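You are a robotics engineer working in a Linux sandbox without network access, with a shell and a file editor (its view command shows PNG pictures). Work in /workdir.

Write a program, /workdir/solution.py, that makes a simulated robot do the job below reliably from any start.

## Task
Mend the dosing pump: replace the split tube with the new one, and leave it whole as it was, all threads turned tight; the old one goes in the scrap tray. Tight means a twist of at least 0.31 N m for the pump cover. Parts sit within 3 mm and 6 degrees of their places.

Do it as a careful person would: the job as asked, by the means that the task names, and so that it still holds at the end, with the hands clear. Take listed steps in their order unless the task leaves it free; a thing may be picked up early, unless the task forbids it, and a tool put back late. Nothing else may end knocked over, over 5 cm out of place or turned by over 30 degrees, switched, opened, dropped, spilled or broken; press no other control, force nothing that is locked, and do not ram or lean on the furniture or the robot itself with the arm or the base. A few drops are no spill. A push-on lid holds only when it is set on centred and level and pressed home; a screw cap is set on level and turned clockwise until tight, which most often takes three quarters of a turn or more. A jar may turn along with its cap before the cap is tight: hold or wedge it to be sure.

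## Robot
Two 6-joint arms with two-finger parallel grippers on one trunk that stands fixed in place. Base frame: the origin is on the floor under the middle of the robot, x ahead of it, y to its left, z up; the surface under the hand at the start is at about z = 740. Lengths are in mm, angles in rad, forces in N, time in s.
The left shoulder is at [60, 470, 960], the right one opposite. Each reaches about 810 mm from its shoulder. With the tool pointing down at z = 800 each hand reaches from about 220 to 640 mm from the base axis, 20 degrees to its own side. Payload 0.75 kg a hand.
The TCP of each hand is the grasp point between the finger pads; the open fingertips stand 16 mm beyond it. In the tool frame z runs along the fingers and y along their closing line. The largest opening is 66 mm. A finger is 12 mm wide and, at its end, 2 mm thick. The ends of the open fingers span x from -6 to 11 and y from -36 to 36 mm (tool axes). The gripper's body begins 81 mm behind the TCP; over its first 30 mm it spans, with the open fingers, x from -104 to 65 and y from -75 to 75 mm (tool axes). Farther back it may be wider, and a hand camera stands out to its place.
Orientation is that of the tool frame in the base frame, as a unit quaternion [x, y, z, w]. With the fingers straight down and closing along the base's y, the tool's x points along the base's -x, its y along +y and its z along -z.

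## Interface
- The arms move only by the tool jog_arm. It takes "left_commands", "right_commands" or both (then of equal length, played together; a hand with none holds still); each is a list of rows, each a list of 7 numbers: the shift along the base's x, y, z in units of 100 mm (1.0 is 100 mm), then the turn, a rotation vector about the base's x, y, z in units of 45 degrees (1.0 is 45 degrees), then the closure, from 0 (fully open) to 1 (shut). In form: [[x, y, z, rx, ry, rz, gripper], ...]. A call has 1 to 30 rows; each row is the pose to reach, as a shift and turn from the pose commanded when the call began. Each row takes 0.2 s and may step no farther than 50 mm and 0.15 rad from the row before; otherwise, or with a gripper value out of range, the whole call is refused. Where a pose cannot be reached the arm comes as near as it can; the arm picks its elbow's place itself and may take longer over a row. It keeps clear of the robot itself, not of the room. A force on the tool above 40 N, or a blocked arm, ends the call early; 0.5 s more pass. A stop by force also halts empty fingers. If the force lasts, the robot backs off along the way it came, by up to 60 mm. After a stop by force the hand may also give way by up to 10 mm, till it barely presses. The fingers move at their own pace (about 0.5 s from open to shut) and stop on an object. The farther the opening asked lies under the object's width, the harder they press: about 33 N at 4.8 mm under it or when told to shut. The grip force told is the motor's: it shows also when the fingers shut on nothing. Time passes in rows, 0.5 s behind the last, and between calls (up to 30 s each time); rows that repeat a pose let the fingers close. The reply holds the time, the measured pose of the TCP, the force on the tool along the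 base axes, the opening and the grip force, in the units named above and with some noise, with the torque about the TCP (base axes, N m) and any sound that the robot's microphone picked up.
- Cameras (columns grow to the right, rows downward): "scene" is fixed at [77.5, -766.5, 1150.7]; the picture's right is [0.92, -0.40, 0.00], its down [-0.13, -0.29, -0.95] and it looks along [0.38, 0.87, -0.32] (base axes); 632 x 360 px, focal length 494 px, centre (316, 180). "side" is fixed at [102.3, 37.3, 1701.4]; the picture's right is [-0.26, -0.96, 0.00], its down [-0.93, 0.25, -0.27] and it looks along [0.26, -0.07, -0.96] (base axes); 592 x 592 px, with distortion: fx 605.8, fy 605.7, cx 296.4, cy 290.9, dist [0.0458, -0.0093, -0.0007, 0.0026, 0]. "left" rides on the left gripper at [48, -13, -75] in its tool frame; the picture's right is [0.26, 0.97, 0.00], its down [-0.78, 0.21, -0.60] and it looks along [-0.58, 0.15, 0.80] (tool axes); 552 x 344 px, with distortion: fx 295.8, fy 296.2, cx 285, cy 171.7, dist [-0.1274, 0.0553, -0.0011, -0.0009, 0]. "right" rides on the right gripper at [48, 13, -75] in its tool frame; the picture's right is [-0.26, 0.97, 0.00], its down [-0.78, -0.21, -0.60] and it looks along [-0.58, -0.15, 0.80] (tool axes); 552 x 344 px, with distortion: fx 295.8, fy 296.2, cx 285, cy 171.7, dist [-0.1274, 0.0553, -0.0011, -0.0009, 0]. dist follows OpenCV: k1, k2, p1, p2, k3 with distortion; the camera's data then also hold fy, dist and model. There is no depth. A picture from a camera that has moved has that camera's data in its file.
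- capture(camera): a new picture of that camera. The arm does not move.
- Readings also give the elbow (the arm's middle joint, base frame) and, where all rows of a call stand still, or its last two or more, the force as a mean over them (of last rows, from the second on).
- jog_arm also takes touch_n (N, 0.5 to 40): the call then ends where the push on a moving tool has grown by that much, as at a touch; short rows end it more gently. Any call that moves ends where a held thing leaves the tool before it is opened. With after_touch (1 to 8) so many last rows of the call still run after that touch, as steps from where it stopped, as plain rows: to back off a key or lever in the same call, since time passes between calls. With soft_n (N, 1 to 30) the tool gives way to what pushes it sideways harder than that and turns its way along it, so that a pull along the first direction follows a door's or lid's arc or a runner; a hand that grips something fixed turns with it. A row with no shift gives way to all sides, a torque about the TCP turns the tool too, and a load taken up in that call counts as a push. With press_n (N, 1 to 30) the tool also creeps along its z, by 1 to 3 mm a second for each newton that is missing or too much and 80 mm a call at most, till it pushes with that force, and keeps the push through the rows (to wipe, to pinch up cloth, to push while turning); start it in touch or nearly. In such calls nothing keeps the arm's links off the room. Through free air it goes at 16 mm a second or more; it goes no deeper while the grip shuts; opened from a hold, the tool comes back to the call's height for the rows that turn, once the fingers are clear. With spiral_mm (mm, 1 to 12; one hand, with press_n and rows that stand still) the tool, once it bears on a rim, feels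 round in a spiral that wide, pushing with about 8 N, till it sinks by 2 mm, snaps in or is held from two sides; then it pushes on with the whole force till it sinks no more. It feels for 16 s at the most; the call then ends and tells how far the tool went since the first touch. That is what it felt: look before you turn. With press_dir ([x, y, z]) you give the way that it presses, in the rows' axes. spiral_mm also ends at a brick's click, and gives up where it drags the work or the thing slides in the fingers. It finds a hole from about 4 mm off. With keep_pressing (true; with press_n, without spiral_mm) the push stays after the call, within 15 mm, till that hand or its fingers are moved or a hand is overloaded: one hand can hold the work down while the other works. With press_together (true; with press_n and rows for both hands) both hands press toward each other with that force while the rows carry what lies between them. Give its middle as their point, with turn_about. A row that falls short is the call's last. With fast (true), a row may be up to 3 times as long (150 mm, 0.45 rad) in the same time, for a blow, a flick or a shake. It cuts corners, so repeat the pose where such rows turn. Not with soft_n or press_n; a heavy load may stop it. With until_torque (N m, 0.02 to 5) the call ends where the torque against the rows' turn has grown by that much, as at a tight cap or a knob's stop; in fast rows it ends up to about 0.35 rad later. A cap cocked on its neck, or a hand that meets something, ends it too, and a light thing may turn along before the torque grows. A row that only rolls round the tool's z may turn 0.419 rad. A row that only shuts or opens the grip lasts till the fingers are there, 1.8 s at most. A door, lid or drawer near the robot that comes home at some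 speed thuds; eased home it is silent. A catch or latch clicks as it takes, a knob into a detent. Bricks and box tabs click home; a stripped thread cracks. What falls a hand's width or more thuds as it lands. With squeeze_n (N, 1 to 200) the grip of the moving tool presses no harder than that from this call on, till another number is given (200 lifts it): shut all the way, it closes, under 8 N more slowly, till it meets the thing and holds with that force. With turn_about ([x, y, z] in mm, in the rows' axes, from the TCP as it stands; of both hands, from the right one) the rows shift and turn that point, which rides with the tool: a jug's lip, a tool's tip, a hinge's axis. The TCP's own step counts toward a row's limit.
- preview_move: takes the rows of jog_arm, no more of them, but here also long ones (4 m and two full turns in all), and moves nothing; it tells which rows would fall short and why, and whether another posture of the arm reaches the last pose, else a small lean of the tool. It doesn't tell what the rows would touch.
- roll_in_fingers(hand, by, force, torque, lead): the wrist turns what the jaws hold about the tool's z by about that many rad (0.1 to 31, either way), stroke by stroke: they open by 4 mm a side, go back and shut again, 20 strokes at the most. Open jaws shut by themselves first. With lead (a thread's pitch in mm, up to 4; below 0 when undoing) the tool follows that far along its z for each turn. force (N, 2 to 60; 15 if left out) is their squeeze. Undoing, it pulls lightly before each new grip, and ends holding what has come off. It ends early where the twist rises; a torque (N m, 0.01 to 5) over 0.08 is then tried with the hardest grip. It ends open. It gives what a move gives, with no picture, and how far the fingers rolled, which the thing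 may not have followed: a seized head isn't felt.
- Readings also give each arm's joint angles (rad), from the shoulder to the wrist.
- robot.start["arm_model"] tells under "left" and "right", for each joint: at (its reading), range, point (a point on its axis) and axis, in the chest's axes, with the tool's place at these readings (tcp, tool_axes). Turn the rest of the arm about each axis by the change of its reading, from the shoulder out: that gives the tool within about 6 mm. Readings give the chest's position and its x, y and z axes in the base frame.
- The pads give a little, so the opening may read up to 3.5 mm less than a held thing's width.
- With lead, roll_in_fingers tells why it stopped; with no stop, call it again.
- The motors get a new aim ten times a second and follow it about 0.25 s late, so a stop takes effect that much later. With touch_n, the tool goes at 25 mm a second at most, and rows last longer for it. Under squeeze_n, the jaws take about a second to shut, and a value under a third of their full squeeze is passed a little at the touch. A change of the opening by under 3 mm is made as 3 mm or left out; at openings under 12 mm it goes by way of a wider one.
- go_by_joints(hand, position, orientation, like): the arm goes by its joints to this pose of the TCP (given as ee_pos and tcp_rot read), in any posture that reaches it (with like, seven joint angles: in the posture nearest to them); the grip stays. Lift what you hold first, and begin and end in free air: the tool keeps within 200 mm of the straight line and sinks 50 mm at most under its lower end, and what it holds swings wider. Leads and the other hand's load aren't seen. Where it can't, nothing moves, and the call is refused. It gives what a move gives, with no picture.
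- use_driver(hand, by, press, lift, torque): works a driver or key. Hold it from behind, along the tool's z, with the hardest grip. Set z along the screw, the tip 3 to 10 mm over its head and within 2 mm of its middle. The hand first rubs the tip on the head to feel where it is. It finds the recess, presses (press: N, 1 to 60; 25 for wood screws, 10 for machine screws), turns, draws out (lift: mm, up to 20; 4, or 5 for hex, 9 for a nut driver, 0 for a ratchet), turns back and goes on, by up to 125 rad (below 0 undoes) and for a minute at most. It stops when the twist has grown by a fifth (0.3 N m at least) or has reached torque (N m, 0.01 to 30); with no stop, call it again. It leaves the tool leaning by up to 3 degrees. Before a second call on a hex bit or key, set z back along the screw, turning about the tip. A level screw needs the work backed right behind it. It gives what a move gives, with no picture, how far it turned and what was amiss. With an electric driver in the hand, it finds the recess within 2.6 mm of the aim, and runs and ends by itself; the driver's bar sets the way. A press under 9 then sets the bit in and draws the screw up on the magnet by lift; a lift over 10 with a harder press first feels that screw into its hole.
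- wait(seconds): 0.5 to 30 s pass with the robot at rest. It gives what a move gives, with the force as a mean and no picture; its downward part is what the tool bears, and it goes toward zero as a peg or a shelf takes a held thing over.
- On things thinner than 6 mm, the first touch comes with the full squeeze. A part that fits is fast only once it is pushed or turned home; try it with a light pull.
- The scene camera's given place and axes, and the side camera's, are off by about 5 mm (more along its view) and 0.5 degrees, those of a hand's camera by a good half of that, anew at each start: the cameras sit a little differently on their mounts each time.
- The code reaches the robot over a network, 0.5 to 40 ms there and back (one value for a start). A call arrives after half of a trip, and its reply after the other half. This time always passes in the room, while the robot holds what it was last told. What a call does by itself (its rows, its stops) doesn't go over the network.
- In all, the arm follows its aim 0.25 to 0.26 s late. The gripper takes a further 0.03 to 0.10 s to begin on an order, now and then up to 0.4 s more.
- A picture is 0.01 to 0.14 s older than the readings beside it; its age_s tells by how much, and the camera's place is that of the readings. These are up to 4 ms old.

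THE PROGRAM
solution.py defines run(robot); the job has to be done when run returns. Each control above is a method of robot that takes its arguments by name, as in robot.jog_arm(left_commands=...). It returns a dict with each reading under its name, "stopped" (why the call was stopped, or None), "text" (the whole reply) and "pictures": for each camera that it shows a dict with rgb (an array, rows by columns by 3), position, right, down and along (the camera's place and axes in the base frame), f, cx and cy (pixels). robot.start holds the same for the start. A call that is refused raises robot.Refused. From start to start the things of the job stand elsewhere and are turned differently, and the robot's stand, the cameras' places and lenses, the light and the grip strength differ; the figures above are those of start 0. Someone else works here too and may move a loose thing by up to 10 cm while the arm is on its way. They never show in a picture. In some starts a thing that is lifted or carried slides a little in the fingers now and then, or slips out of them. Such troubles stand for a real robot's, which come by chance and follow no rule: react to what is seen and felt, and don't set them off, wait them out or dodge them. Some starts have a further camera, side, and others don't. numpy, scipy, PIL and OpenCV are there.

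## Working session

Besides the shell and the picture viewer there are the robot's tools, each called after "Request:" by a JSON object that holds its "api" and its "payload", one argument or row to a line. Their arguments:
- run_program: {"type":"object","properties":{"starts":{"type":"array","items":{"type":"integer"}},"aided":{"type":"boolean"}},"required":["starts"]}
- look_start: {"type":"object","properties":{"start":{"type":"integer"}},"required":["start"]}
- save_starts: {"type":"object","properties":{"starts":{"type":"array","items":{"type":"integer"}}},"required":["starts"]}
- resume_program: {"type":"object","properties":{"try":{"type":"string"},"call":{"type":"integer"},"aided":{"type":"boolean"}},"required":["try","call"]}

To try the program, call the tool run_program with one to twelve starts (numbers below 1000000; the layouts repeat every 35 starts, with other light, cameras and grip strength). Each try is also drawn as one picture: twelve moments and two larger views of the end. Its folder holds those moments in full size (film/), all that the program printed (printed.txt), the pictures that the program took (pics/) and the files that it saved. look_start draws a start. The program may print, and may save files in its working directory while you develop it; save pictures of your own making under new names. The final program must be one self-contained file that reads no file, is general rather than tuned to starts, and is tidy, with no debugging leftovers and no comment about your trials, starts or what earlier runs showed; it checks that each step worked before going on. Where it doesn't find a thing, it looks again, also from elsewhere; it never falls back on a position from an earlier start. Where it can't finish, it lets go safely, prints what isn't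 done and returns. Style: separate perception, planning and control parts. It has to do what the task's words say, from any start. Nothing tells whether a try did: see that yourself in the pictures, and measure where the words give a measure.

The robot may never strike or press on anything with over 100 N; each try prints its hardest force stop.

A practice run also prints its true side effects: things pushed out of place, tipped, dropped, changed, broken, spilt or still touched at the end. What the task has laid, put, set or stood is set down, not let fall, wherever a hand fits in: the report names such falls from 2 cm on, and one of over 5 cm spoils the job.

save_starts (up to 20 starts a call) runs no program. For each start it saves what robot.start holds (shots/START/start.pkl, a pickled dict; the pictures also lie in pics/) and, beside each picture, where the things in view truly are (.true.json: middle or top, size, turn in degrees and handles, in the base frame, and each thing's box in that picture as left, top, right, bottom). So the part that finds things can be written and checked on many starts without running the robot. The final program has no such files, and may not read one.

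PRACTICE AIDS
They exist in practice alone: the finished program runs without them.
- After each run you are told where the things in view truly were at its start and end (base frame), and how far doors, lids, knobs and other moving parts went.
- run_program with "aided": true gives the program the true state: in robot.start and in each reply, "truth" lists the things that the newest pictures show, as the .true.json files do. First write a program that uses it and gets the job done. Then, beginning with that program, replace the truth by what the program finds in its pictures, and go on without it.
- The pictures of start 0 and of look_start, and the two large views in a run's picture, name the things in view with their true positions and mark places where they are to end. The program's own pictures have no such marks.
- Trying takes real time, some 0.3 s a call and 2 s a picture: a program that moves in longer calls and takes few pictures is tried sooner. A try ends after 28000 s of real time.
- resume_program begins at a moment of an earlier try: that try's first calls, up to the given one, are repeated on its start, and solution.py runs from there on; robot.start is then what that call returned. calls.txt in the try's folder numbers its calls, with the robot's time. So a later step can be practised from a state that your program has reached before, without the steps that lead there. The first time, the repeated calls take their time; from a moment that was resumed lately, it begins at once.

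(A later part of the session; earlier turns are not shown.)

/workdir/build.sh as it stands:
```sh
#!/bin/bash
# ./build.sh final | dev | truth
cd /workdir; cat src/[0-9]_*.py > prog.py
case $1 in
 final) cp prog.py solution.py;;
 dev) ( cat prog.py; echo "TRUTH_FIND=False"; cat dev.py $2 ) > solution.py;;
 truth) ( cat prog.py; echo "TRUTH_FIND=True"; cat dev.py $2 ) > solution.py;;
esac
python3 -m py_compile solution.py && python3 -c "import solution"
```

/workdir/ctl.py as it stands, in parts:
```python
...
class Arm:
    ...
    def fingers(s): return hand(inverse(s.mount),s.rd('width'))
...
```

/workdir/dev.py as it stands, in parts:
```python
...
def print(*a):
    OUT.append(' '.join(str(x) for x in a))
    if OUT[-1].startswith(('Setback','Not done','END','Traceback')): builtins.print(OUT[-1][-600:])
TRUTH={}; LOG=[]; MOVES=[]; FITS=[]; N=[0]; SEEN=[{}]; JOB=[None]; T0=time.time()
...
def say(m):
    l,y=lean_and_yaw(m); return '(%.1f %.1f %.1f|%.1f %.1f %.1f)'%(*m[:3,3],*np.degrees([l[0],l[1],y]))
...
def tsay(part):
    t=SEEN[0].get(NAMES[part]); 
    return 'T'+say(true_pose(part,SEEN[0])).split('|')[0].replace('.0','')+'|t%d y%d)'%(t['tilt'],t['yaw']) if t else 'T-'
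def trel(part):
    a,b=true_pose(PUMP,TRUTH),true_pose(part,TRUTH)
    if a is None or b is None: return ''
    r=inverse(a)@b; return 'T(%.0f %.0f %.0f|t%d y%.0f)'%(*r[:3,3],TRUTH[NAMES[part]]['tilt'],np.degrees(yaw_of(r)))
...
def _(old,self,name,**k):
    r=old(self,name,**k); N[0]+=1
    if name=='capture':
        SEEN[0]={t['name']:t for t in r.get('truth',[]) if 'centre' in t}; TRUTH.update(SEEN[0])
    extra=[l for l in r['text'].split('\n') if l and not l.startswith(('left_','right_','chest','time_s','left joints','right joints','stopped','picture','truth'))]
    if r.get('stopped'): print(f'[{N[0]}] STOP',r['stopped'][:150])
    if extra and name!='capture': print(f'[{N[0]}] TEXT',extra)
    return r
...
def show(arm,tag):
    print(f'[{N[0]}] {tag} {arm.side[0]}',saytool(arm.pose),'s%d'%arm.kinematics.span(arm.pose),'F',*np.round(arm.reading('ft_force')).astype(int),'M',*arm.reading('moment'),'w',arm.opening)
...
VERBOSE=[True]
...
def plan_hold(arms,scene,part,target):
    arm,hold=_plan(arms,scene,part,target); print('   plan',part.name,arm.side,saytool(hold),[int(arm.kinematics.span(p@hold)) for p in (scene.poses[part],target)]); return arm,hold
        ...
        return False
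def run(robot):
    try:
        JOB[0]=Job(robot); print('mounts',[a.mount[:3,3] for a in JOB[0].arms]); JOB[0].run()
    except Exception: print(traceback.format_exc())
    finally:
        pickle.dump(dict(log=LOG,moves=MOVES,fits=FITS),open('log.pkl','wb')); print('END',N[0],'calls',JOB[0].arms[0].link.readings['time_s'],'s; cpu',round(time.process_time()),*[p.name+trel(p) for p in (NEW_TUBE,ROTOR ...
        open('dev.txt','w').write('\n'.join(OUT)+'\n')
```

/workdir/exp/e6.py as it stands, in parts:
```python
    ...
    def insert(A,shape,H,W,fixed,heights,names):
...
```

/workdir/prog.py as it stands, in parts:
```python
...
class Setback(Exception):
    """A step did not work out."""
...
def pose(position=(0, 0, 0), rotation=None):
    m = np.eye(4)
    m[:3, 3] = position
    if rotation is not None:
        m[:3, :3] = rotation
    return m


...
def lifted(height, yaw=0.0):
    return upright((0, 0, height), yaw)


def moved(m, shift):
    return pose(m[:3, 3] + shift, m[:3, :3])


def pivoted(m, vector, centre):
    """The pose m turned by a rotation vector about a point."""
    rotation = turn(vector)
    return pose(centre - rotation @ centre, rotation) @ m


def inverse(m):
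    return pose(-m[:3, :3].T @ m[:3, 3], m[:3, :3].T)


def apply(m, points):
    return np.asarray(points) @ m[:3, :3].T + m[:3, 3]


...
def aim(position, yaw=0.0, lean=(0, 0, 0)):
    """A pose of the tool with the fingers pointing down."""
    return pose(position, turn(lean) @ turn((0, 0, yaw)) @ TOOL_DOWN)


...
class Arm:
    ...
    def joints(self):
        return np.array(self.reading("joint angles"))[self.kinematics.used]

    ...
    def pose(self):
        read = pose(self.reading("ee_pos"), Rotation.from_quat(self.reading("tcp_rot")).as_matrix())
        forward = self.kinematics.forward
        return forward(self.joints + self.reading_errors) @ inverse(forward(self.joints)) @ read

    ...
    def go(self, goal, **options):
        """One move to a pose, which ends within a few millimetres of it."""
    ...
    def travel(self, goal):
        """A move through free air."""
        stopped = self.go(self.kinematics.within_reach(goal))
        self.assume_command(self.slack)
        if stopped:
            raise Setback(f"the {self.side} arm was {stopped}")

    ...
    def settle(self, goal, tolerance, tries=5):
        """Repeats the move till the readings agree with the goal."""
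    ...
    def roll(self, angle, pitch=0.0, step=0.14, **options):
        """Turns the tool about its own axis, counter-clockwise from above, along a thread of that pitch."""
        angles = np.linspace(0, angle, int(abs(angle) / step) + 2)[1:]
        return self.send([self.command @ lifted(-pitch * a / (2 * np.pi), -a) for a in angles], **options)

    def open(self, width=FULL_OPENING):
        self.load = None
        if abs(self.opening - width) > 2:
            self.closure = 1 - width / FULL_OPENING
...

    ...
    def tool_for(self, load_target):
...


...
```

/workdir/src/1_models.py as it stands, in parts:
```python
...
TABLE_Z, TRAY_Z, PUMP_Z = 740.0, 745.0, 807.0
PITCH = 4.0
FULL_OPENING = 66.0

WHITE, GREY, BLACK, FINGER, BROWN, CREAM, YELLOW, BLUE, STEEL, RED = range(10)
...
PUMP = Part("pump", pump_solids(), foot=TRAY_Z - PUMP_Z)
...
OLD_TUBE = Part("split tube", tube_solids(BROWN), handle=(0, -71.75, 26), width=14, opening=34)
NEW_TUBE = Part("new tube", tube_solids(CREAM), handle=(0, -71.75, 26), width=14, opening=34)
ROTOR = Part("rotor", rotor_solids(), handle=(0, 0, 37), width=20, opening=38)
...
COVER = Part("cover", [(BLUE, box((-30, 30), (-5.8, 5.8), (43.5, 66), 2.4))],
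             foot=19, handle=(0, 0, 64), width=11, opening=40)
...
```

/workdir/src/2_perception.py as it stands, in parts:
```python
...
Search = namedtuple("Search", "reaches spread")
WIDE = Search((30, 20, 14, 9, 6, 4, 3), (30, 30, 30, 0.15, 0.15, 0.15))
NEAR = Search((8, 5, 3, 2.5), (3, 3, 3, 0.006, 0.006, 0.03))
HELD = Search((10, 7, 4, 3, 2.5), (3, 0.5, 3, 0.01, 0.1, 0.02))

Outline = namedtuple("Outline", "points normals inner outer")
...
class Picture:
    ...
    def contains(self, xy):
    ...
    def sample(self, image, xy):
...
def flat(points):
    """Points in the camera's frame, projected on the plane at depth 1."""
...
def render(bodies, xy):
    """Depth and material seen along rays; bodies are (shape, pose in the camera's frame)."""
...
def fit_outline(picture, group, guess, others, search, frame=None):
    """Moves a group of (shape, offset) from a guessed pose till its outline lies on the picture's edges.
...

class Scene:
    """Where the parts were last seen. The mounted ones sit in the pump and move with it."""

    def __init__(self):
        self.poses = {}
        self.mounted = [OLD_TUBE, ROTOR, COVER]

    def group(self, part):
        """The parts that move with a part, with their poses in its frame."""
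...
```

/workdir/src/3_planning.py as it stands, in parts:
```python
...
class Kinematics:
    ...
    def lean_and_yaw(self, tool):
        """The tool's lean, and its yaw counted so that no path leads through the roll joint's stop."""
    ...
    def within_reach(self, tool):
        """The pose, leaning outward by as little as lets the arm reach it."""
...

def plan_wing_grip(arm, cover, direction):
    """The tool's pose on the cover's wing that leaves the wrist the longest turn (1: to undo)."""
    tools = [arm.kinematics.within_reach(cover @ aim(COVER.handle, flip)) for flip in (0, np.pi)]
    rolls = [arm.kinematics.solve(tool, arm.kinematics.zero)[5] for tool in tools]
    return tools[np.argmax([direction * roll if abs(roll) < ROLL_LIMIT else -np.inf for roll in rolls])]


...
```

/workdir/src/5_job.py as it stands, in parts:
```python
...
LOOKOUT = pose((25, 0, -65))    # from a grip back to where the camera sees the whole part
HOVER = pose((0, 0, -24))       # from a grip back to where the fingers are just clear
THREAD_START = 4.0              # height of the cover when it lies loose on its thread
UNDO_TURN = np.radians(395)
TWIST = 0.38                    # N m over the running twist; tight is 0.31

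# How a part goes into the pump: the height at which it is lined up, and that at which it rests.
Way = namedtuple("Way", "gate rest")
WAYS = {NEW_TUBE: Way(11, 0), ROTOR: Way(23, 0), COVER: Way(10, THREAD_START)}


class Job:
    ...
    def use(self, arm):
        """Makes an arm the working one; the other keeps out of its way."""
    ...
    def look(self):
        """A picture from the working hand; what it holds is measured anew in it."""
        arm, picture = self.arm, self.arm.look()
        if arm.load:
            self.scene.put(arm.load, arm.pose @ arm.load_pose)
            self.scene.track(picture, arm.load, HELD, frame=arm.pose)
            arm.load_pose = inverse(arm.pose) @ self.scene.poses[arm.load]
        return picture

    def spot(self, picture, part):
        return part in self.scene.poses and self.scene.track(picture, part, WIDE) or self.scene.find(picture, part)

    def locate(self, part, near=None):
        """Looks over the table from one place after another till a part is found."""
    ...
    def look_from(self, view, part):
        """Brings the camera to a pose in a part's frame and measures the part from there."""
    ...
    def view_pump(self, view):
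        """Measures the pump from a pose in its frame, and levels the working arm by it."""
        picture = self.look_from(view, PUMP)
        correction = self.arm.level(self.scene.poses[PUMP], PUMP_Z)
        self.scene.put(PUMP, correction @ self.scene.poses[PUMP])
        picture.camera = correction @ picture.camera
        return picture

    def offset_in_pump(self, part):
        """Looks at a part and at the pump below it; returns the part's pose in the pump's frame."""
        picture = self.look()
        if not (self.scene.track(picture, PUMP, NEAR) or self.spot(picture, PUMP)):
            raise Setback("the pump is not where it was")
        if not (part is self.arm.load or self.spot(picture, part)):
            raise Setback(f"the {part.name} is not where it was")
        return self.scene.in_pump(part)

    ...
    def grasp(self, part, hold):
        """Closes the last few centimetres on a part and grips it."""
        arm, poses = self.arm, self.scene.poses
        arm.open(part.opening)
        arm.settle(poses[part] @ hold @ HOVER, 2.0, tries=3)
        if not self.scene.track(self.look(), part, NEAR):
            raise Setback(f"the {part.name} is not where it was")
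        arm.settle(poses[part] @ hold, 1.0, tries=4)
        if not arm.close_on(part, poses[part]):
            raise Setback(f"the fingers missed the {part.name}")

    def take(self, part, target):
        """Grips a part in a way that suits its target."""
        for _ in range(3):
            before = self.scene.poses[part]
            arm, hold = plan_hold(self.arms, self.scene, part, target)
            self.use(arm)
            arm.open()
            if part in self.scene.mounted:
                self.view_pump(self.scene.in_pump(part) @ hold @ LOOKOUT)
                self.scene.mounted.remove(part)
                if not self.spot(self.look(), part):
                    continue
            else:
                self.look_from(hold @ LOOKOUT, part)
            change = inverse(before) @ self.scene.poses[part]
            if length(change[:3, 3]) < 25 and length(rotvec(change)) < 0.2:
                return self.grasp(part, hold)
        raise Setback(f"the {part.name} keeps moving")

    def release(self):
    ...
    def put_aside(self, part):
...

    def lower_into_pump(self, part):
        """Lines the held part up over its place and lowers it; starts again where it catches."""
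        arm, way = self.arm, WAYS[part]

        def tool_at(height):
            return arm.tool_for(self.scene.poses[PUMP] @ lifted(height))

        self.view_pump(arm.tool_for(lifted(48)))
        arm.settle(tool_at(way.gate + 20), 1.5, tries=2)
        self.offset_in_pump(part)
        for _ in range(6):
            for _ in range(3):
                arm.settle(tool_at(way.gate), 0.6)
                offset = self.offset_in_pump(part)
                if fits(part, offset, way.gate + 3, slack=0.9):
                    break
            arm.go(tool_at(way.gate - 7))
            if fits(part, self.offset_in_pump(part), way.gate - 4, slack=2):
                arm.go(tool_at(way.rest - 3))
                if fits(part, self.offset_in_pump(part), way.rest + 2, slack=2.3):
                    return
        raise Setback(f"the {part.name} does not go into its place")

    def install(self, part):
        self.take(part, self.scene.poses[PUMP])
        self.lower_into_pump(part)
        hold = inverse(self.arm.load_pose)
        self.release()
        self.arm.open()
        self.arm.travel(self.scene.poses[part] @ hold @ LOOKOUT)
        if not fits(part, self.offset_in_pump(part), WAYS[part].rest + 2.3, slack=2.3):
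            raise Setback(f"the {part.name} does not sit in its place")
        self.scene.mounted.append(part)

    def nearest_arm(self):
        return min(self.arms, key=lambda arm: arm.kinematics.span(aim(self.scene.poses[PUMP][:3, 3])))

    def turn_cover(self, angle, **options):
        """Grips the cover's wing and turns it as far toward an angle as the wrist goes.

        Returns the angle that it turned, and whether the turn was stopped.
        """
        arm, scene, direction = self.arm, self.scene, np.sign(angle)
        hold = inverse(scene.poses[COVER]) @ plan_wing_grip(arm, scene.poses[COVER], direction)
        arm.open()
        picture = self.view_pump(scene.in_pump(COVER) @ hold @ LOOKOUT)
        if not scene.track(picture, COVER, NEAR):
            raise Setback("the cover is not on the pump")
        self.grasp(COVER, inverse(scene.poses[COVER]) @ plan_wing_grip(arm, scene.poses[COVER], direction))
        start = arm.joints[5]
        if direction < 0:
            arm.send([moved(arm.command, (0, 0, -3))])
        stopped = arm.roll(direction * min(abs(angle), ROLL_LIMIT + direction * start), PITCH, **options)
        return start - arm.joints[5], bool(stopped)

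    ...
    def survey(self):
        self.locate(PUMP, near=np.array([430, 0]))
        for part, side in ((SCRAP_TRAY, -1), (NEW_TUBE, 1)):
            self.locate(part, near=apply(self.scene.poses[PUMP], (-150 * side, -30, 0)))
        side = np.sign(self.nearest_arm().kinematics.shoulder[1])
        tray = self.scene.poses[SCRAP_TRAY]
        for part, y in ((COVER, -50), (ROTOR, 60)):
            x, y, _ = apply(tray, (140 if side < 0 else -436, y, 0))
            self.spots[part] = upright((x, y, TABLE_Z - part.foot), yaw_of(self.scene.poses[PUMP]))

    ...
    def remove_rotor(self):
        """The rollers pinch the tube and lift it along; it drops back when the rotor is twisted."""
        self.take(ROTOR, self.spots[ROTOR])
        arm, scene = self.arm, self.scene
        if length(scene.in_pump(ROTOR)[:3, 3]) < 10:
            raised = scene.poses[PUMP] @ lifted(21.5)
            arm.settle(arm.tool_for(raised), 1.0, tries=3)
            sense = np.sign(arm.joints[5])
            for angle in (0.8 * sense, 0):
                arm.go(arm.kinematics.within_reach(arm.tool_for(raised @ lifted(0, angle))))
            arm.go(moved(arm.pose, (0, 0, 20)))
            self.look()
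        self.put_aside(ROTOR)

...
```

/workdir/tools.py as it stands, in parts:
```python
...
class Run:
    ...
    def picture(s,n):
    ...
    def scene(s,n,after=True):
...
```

View /workdir/v/b.png

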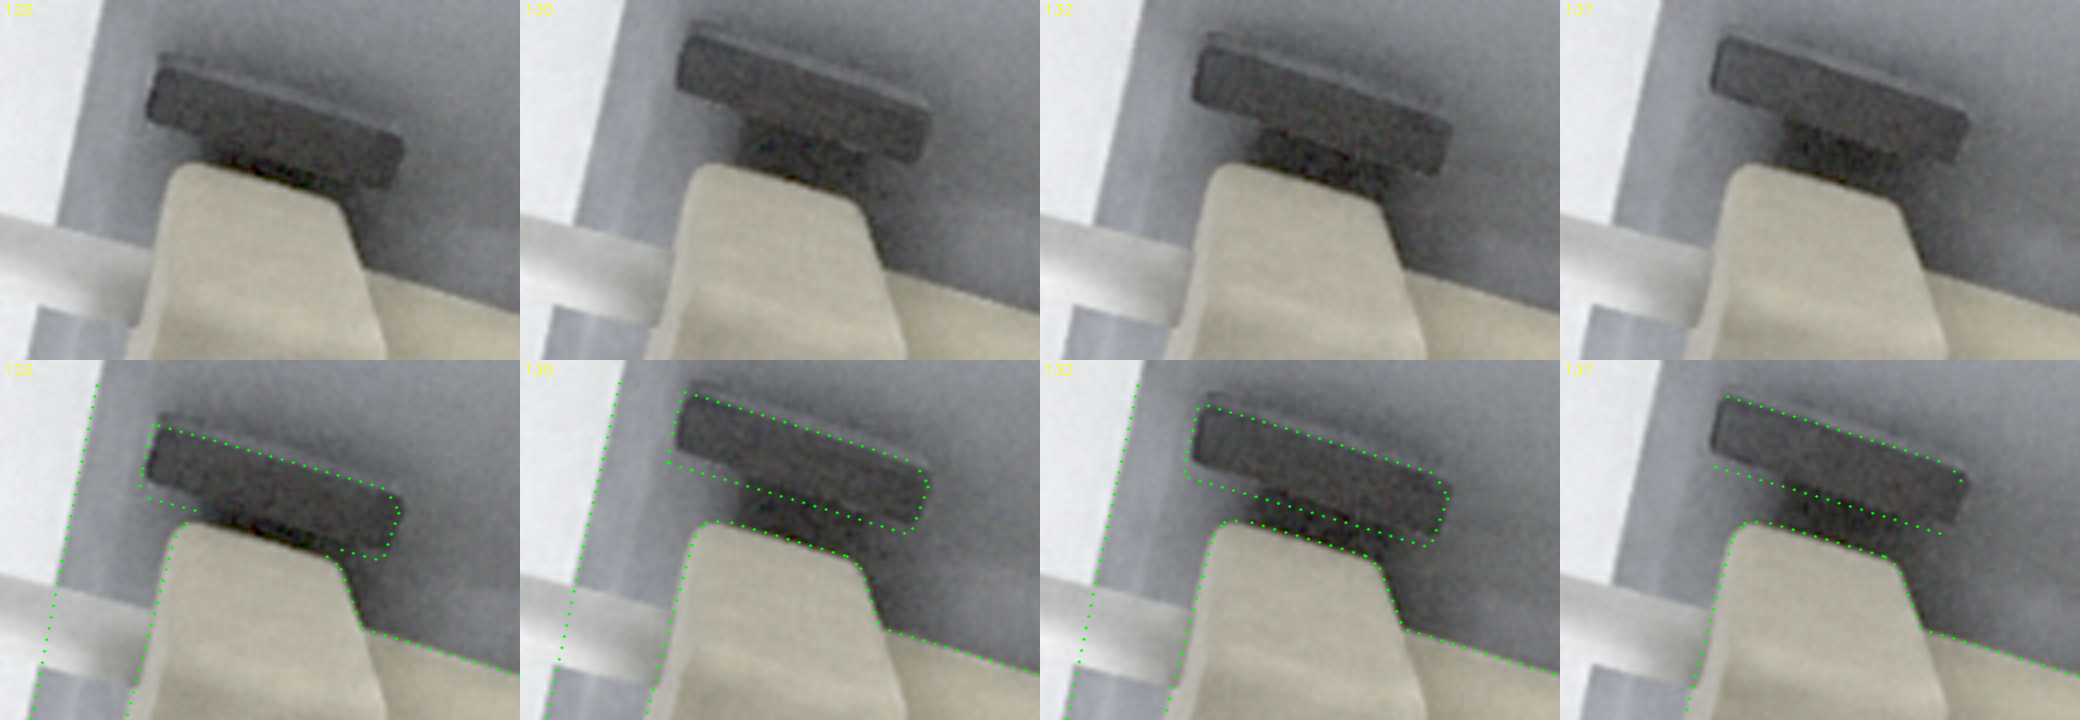

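```bash
cd /workdir && python3 - <<'E'
import re
def sub(f,a,b):
    s=open(f).read(); assert a in s,(f,a); open(f,'w').write(s.replace(a,b,1))
P='src/2_perception.py'; J='src/5_job.py'
sub(P,'''HELD = Search((10, 7, 4, 3, 2.5), (3, 0.5, 3, 0.01, 0.1, 0.02))
''','''LEVEL = Search(WIDE.reaches, (30, 30, 10, 0.005, 0.005, 0.15))
HELD = Search((14, 10, 7, 4, 3, 2.5), (3, 0.5, 3, 0.01, 0.1, 0.02))
HELD_FAST = Search(HELD.reaches, (3, 0.5, 3, 0.005, 0.005, 0.02))
''')
s=open(P).read(); i=s.index('class Scene:')
s=s[:i]+'''def turned_to_pins(picture, rotor, others):
    """The rotor's pose turned about its axis so that its two pins lie on the pale spots of the disc."""
    angles = np.radians(np.arange(-90, 270, 3))
    circle = apply(rotor, np.c_[18 * np.cos(angles), 18 * np.sin(angles), np.full(len(angles), 18.3)])
    shown = picture.contains(flat(circle))
    shown &= render([(ROTOR.shape, rotor)] + others, flat(circle))[0] > circle[:, 2] - 2
    shades = picture.sample(picture.shades, flat(circle)[None])[0]
    yellow = np.where(shown, shades[:, 1] / (shades[:, 0] + 0.15), 0)
    pale = np.where(shown, np.minimum(np.roll(yellow, 5), np.roll(yellow, -5)) - yellow, 0).clip(0)
    score = (pale + np.roll(pale, 1) + np.roll(pale, -1)).reshape(2, -1).sum(0)
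    return rotor @ lifted(0, angles[score.argmax()]) if score.max() > 0.25 else rotor


class Scene:
    """Where the parts were last seen. The mounted ones sit in the pump and move with it."""

    def __init__(self):
        self.poses = {}
        self.mounted = [OLD_TUBE, ROTOR, COVER]

    def group(self, part):
        """The parts that move with a part, with their poses in its frame."""
        members = [part] + (self.mounted if part is PUMP else [])
        return {member: inverse(self.poses[part]) @ self.poses[member] if part in self.poses else np.eye(4)
                for member in members}

    def put(self, part, m):
        self.poses.update({member: m @ offset for member, offset in self.group(part).items()})

    def unmount(self, *parts):
        self.mounted = [part for part in self.mounted if part not in parts]

    def in_pump(self, part):
        return inverse(self.poses[PUMP]) @ self.poses[part]

    def top(self, without):
        return max(apply(m, part.shape.points)[:, 2].max() for part, m in self.poses.items() if part is not without)

    def fit(self, picture, part, guess, search, frame=None):
        view, group = inverse(picture.camera), self.group(part)
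        others = picture.fingers + [(other.shape, view @ m) for other, m in self.poses.items() if other not in group]
        if part is PUMP and COVER in group:
            others.append((COVER.shape, view @ guess @ group.pop(COVER)))
        bodies = [(member.shape, offset) for member, offset in group.items()]
        fit = fit_outline(picture, bodies, view @ guess, others, search, None if frame is None else view @ frame)
        if part is ROTOR:
            fit = fit_outline(picture, bodies, turned_to_pins(picture, fit.pose, others), others, NEAR)
        return fit._replace(pose=picture.camera @ fit.pose)

    def accept(self, part, *fits):
        """Takes the first fit, or a later one that is clearly better; tells whether it shows the part."""
        fit = fits[np.argmax([fit.share - 0.08 * rank for rank, fit in enumerate(fits)])]
        seen = fit.edges >= 30 and fit.share > 0.45
        if seen:
            self.put(part, fit.pose)
        return seen

    def refine(self, picture, part):
        """Measures a part that was just seen from about the same place."""
        return self.accept(part, self.fit(picture, part, self.poses[part], NEAR))

    def track(self, picture, part):
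        """Measures a part that lies near where it was last seen."""
        guess = self.poses[part]
        fits = [self.fit(picture, part, guess, WIDE)]
        if part is not PUMP:
            level = pivoted(guess, -lean_and_yaw(guess)[0], apply(guess, part.middle))
            fits.insert(0, self.fit(picture, part, level, LEVEL))
        return self.accept(part, *fits)

    def track_held(self, picture, part, tool):
        """Measures a part in the fingers. The narrow wing shows only large tilts of the cover."""
        searches = (HELD_FAST, HELD) if part is COVER else (HELD,)
        return self.accept(part, *(self.fit(picture, part, self.poses[part], search, tool) for search in searches))

    def find(self, picture, part):
        """Seeks a part in the whole picture; tells whether it is there."""
        return False
'''
open(P,'w').write(s)
sub(J,"self.scene.track(picture, arm.load, HELD, frame=arm.pose)","self.scene.track_held(picture, arm.load, arm.pose)")
sub(J,"self.scene.track(picture, part, WIDE) or","self.scene.track(picture, part) or")
sub(J,"self.scene.track(picture, PUMP, NEAR) or","self.scene.refine(picture, PUMP) or")
sub(J,"self.scene.track(self.look(), part, NEAR)","self.scene.refine(self.look(), part)")
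sub(J,"scene.track(picture, COVER, NEAR)","scene.track(picture, COVER)")
sub(J,'''        picture = self.look_from(view, PUMP)
        correction = self.arm.level(self.scene.poses[PUMP], PUMP_Z)
        self.scene.put(PUMP, correction @ self.scene.poses[PUMP])
        picture.camera = correction @ picture.camera
        return picture
''','''        picture = self.look_from(view, PUMP)
        correction = self.arm.level(self.scene.poses[PUMP], PUMP_Z)
        self.scene.put(PUMP, correction @ self.scene.poses[PUMP])
        picture.camera = correction @ picture.camera
        return picture
''')
sub(J,'''                self.view_pump(self.scene.in_pump(part) @ hold @ LOOKOUT)
                self.scene.mounted.remove(part)
                if not self.spot(self.look(), part):
                    continue
''','''                picture = self.view_pump(self.scene.in_pump(part) @ hold @ LOOKOUT)
                self.scene.unmount(part)
                if not self.spot(picture, part):
                    continue
''')
s=open(J).read(); i=s.index('    def lower_into_pump'); j=s.index('    def nearest_arm')
s=s[:i]+'''    def lower_into_pump(self, part):
        """Lines the held part up over its place and lowers it; starts again where it catches."""
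        arm = self.arm

        def tool_at(offset):
            return arm.tool_for(self.scene.poses[PUMP] @ offset)

        self.look_from(arm.tool_for(lifted(48)), PUMP)
        arm.settle(tool_at(lifted(33)), 1.5, tries=2)
        self.offset_in_pump(part)
        for _ in range(5):
            gate, *way = plan_way_in(part, inverse(arm.load_pose))
            for _ in range(3):
                arm.settle(tool_at(gate), 0.7, tries=4)
                if fits(part, inverse(gate) @ self.offset_in_pump(part), 3, slack=1):
                    break
            for offset in way:
                arm.go(tool_at(offset))
            if sits(part, self.offset_in_pump(part)):
                return
        raise Setback(f"the {part.name} does not go into its place")

    def install(self, part):
        arm, hold = plan_hold(self.arms, self.scene, part, self.scene.poses[PUMP])
        self.use(arm)
        arm.open()
        self.view_pump(hold @ LOOKOUT)
        self.take(part, self.scene.poses[PUMP])
        self.lower_into_pump(part)
        hold = inverse(self.arm.load_pose)
        self.release()
        self.arm.open()
        self.arm.travel(self.scene.poses[part] @ hold @ LOOKOUT)
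        if not sits(part, self.offset_in_pump(part)):
            raise Setback(f"the {part.name} does not sit in its place")
        self.scene.mounted.append(part)

'''+s[j:]
s=s.replace('''
# How a part goes into the pump: the height at which it is lined up, and that at which it rests.
Way = namedtuple("Way", "gate rest")
WAYS = {NEW_TUBE: Way(11, 0), ROTOR: Way(23, 0), COVER: Way(10, THREAD_START)}
''','').replace("THREAD_START = 4.0              # height of the cover when it lies loose on its thread\n","")
s=s.replace('''def run(robot):''','''def sits(part, offset):
    return fits(part, offset, (THREAD_START if part is COVER else 0) + 2.2, slack=2.4)


def run(robot):''')
s=s.replace('''        self.locate(PUMP, near=np.array([430, 0]))
''','''        self.locate(PUMP, near=np.array([430, 0]))
        for arm in (self.arm, *(arm for arm in self.arms if arm is not self.arm)):
            self.use(arm)
            x, y, _ = self.scene.poses[PUMP][:3, 3]
            self.view_pump(inverse(self.scene.poses[PUMP]) @ aim((x - 70, y + 0.2 * arm.kinematics.shoulder[1], 980)))
''').replace("(140 if side < 0 else -436, y, 0)","(124 if side < 0 else -426, y, 0)")
s=s.replace('''            raised = scene.poses[PUMP] @ lifted(21.5)
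''','''            scene.unmount(OLD_TUBE)
            raised = scene.poses[PUMP] @ lifted(21.5)
''')
open(J,'w').write(s)
sub('src/1_models.py','PITCH = 4.0\n','PITCH = 4.0\nTHREAD_START = 4.0      # height of the cover when it lies loose on its thread\n')
sub('src/3_planning.py','def plan_wing_grip','''def plan_way_in(part, hold):
    """The poses in the pump's frame that lead a part into its place; it is lined up at the first.

    The tube's block has little room between its guides. It goes in with one end low, slides
    against the guide on that side, and only then comes level.
    """
    if part is ROTOR:
        return [lifted(23), lifted(12), lifted(-4)]
    if part is COVER:
        return [lifted(10), lifted(0)]
    high = np.sign(hold[0, 0])
    tipped = pivoted(lifted(0, 0.03 * high), (0, -0.12 * high, 0), part.handle * (1, 1, 0))
    return [moved(tipped, (0, 0, 14)), moved(tipped, (0, 0, 5.5)), moved(tipped, (-6 * high, 0, 5.5)),
            pose((-4 * high, 0, -1)), lifted(-2)]


def plan_wing_grip''')
sub('dev.py',"r['stopped'][:150]","r['stopped'][:60] if 'as much as was asked' in r['stopped'] and N[0]>70 else r['stopped'][:400]")
sub('dev.py',"'picture','truth'","'picture','truth','stops so far'")
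E
cat > exp/x1.py <<'E'
def _rr(self):
    self.take(ROTOR, self.spots[ROTOR]); arm,scene=self.arm,self.scene
    scene.unmount(OLD_TUBE)
    def rep(t):
        VERBOSE[0]=False; self.look(); VERBOSE[0]=True; show(arm,t); print('      R',say(scene.in_pump(ROTOR)),trel(ROTOR),'tube',trel(OLD_TUBE),'pump',tsay(PUMP))
    rep('gripped'); H=arm.load_pose.copy()
    raised=scene.poses[PUMP]@lifted(22.5)
    arm.settle(raised@inverse(H),1.0,tries=4); rep('raised')
    sense=np.sign(arm.joints[5])
    for a in (5,10,15,20,25,30,40,50,60,75,90):
        arm.go(arm.kinematics.within_reach(raised@lifted(0,np.radians(a)*sense)@inverse(H))); rep(str(a))
    arm.go(raised@inverse(H)); rep('back')
    arm.go(moved(arm.pose,(0,0,20))); rep('up')
    if TRUTH['split tube']['centre'][2]>835: raise SystemExit
    self.put_aside(ROTOR)
Job.remove_rotor=_rr
E
./build.sh truth exp/x1.py
```

```text
(no output)
```

Request:
{"api": "run_program", "payload": {
  "starts": [0,23],
  "aided": true
}}

```text
start 0: the program ran to its end; ended at 139 s after 103 calls; force stops 0; side effects: pump rotor is still touched; picture: runs/016_start0/film.png
truly, at the start (base frame, mm): dosing pump middle [355.0, -15.0, 789.0], turned -91.0 degrees; new tube middle [329.0, 113.0, 760.0], turned -88.0 degrees; pump rotor middle [370.0, -15.0, 825.0], turned -91.0 degrees; pump cover middle [370.0, -15.0, 849.0], turned -91.0 degrees; split tube middle [342.0, -14.0, 822.0], turned -91.0 degrees; scrap tray top [397.0, -193.0, 749.0], turned -88.0 degrees; service tray middle [402.0, -45.0, 748.0], turned -88.0 degrees; scrap tray middle [397.0, -193.0, 760.0], turned -88.0 degrees
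truly, at the end (base frame, mm): dosing pump middle [355.0, -15.0, 789.0], turned -91.0 degrees; new tube middle [329.0, 113.0, 760.0], turned -88.0 degrees; pump rotor middle [367.0, -14.0, 879.0], turned -106.0 degrees; pump cover middle [360.0, -322.0, 763.0], turned -58.0 degrees; split tube middle [343.0, -15.0, 826.0], turned -88.0 degrees; scrap tray top [397.0, -193.0, 749.0], turned -88.0 degrees; service tray middle [402.0, -45.0, 748.0], turned -88.0 degrees; scrap tray middle [397.0, -193.0, 760.0], turned -88.0 degrees; pump leaflet middle [710.0, -104.0, 873.0], turned -96.0 degrees
T)
solution.py:70: RuntimeWarning: invalid value encountered in matmul
  return np.asarray(points) @ m[:3, :3].T + m[:3, 3]
solution.py:308: RuntimeWarning: overflow encountered in multiply
  r2 = np.minimum(x * x + y * y, 2.5)
solution.py:310: RuntimeWarning: overflow encountered in multiply
  bent = np.stack([x * radial + 2 * p1 * x * y + p2 * (r2 + 2 * x * x),
solution.py:311: RuntimeWarning: overflow encountered in multiply
  y * radial + 2 * p2 * x * y + p1 * (r2 + 2 * y * y)], -1)
solution.py:335: RuntimeWarning: overflow encountered in matmul
  reach, stuff = shape.cast(back[:3, 3], rays @ back[:3, :3].T)
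solution.py:162: RuntimeWarning: invalid value encountered in matmul
  slope = rays[near] @ faces[:, :3].T
solution.py:158: RuntimeWarning: overflow encountered in multiply
  squares = (rays * rays).sum(1)
  s = (x.conj() * x).real
solution.py:460: RuntimeWarning: invalid value encountered in matmul
  self.poses.update({member: m @ offset for member, offset in self.group(part).items()})
solution.py:456: RuntimeWarning: invalid value encountered in matmul
  return {member: inverse(self.poses[part]) @ self.poses[member] if part in self.poses else np.eye(4)
solution.py:477: RuntimeWarning: invalid value encountered in matmul
  fit = fit_outline(picture, bodies, view @ guess, others, search, None if frame is None else view @ frame)
solution.py:898: RuntimeWarning: invalid value encountered in matmul
  arm.load_pose = inverse(arm.pose) @ self.scene.poses[arm.load]
solution.py:466: RuntimeWarning: invalid value encountered in matmul
  return inverse(self.poses[PUMP]) @ self.poses[part]
rward(actual), actual) - actual
             ~~~~~~~~~~~~~~~~^^^^^^^^^^^^^^^^^^^^^^^^^^^^^^^^^^^^^^^^^^^^^^^^^^^^^^^^^^^^^^^^
  File "solution.py", line 565, in solve
    for waypoint in self.path(self.forward(joints), goal, 200, 0.8):
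                    ~~~~~~~~~^^^^^^^^^^^^^^^^^^^^^^^^^^^^^^^^^^^^^^
  File "solution.py", line 588, in path
    count = int(max((length(way) + WRIST * tipping) / step, (tipping + abs(last_yaw - yaw)) / angle)) + 1
            ~~~^^^^^^^^^^^^^^^^^^^^^^^^^^^^^^^^^^^^^^^^^^^^^^^^^^^^^^^^^^^^^^^^^^^^^^^^^^^^^^^^^^^^^^
ValueError: cannot convert float NaN to integer

END 103 calls 139.1 s; cpu 5 new tubeT(-129 -15 -62|t0 y3) rotorT(-1 -3 43|t3 y-15) coverT(307 -5 -86|t0 y33)

start 23: the program ran to its end; ended at 116 s after 70 calls; force stops 0; side effects: none; picture: runs/016_start23/film.png
truly, at the start (base frame, mm): dosing pump middle [452.0, -26.0, 789.0], turned -87.0 degrees; new tube middle [388.0, 139.0, 760.0], turned 82.0 degrees; pump rotor middle [467.0, -25.0, 825.0], turned -87.0 degrees; pump cover middle [467.0, -25.0, 849.0], turned -87.0 degrees; split tube middle [440.0, -27.0, 822.0], turned -87.0 degrees; scrap tray top [390.0, -187.0, 749.0], turned -91.0 degrees; scrap tray middle [390.0, -187.0, 760.0], turned -91.0 degrees; service tray middle [403.0, -40.0, 748.0], turned -91.0 degrees; blue coupling middle [361.0, -391.0, 748.0], turned 0.0 degrees; detergent pack middle [564.0, -404.0, 822.0], turned -90.0 degrees
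truly, at the end (base frame, mm): dosing pump middle [451.0, -25.0, 789.0], turned -87.0 degrees; new tube middle [388.0, 139.0, 760.0], turned 82.0 degrees; pump rotor middle [467.0, -25.0, 825.0], turned -87.0 degrees; pump cover middle [466.0, -24.0, 853.0], turned -53.0 degrees; split tube middle [439.0, -26.0, 822.0], turned -87.0 degrees; scrap tray top [390.0, -187.0, 749.0], turned -91.0 degrees; blue coupling middle [361.0, -391.0, 748.0], turned 0.0 degrees; red coupling middle [318.0, -501.0, 748.0], turned 0.0 degrees; red coupling middle [447.0, -381.0, 748.0], turned 0.0 degrees; black plug middle [275.0, -533.0, 748.0], turned 180.0 degrees; scrap tray middle [390.0, -187.0, 760.0], turned -91.0 degrees; detergent pack middle [564.0, -404.0, 822.0], turned -90.0 degrees; blue coupling middle [404.0, -551.0, 748.0], turned 0.0 degrees; rinse aid pack middle [564.0, -505.0, 822.0], turned -90.0 degrees; blue hose middle [362.0, -625.0, 744.0]; red hose middle [447.0, -615.0, 744.0]
Setback: the pump is not where it was.
Setback: no hand can move the cover.
Setback: no hand can move the cover.
Setback: no hand can move the cover.
Not done: set the cover aside.
Not done: set the rotor aside.
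Not done: put the split tube in the scrap tray.
Not done: fit the new tube.
Not done: fit the rotor.
Not done: set the cover on.
Not done: tighten the cover.
END 70 calls 115.7 s; cpu 6 new tubeT(-172 -97 -62|t0 y169) rotorT(1 1 0|t0 y-0) coverT(3 -2 12|t3 y34)
```

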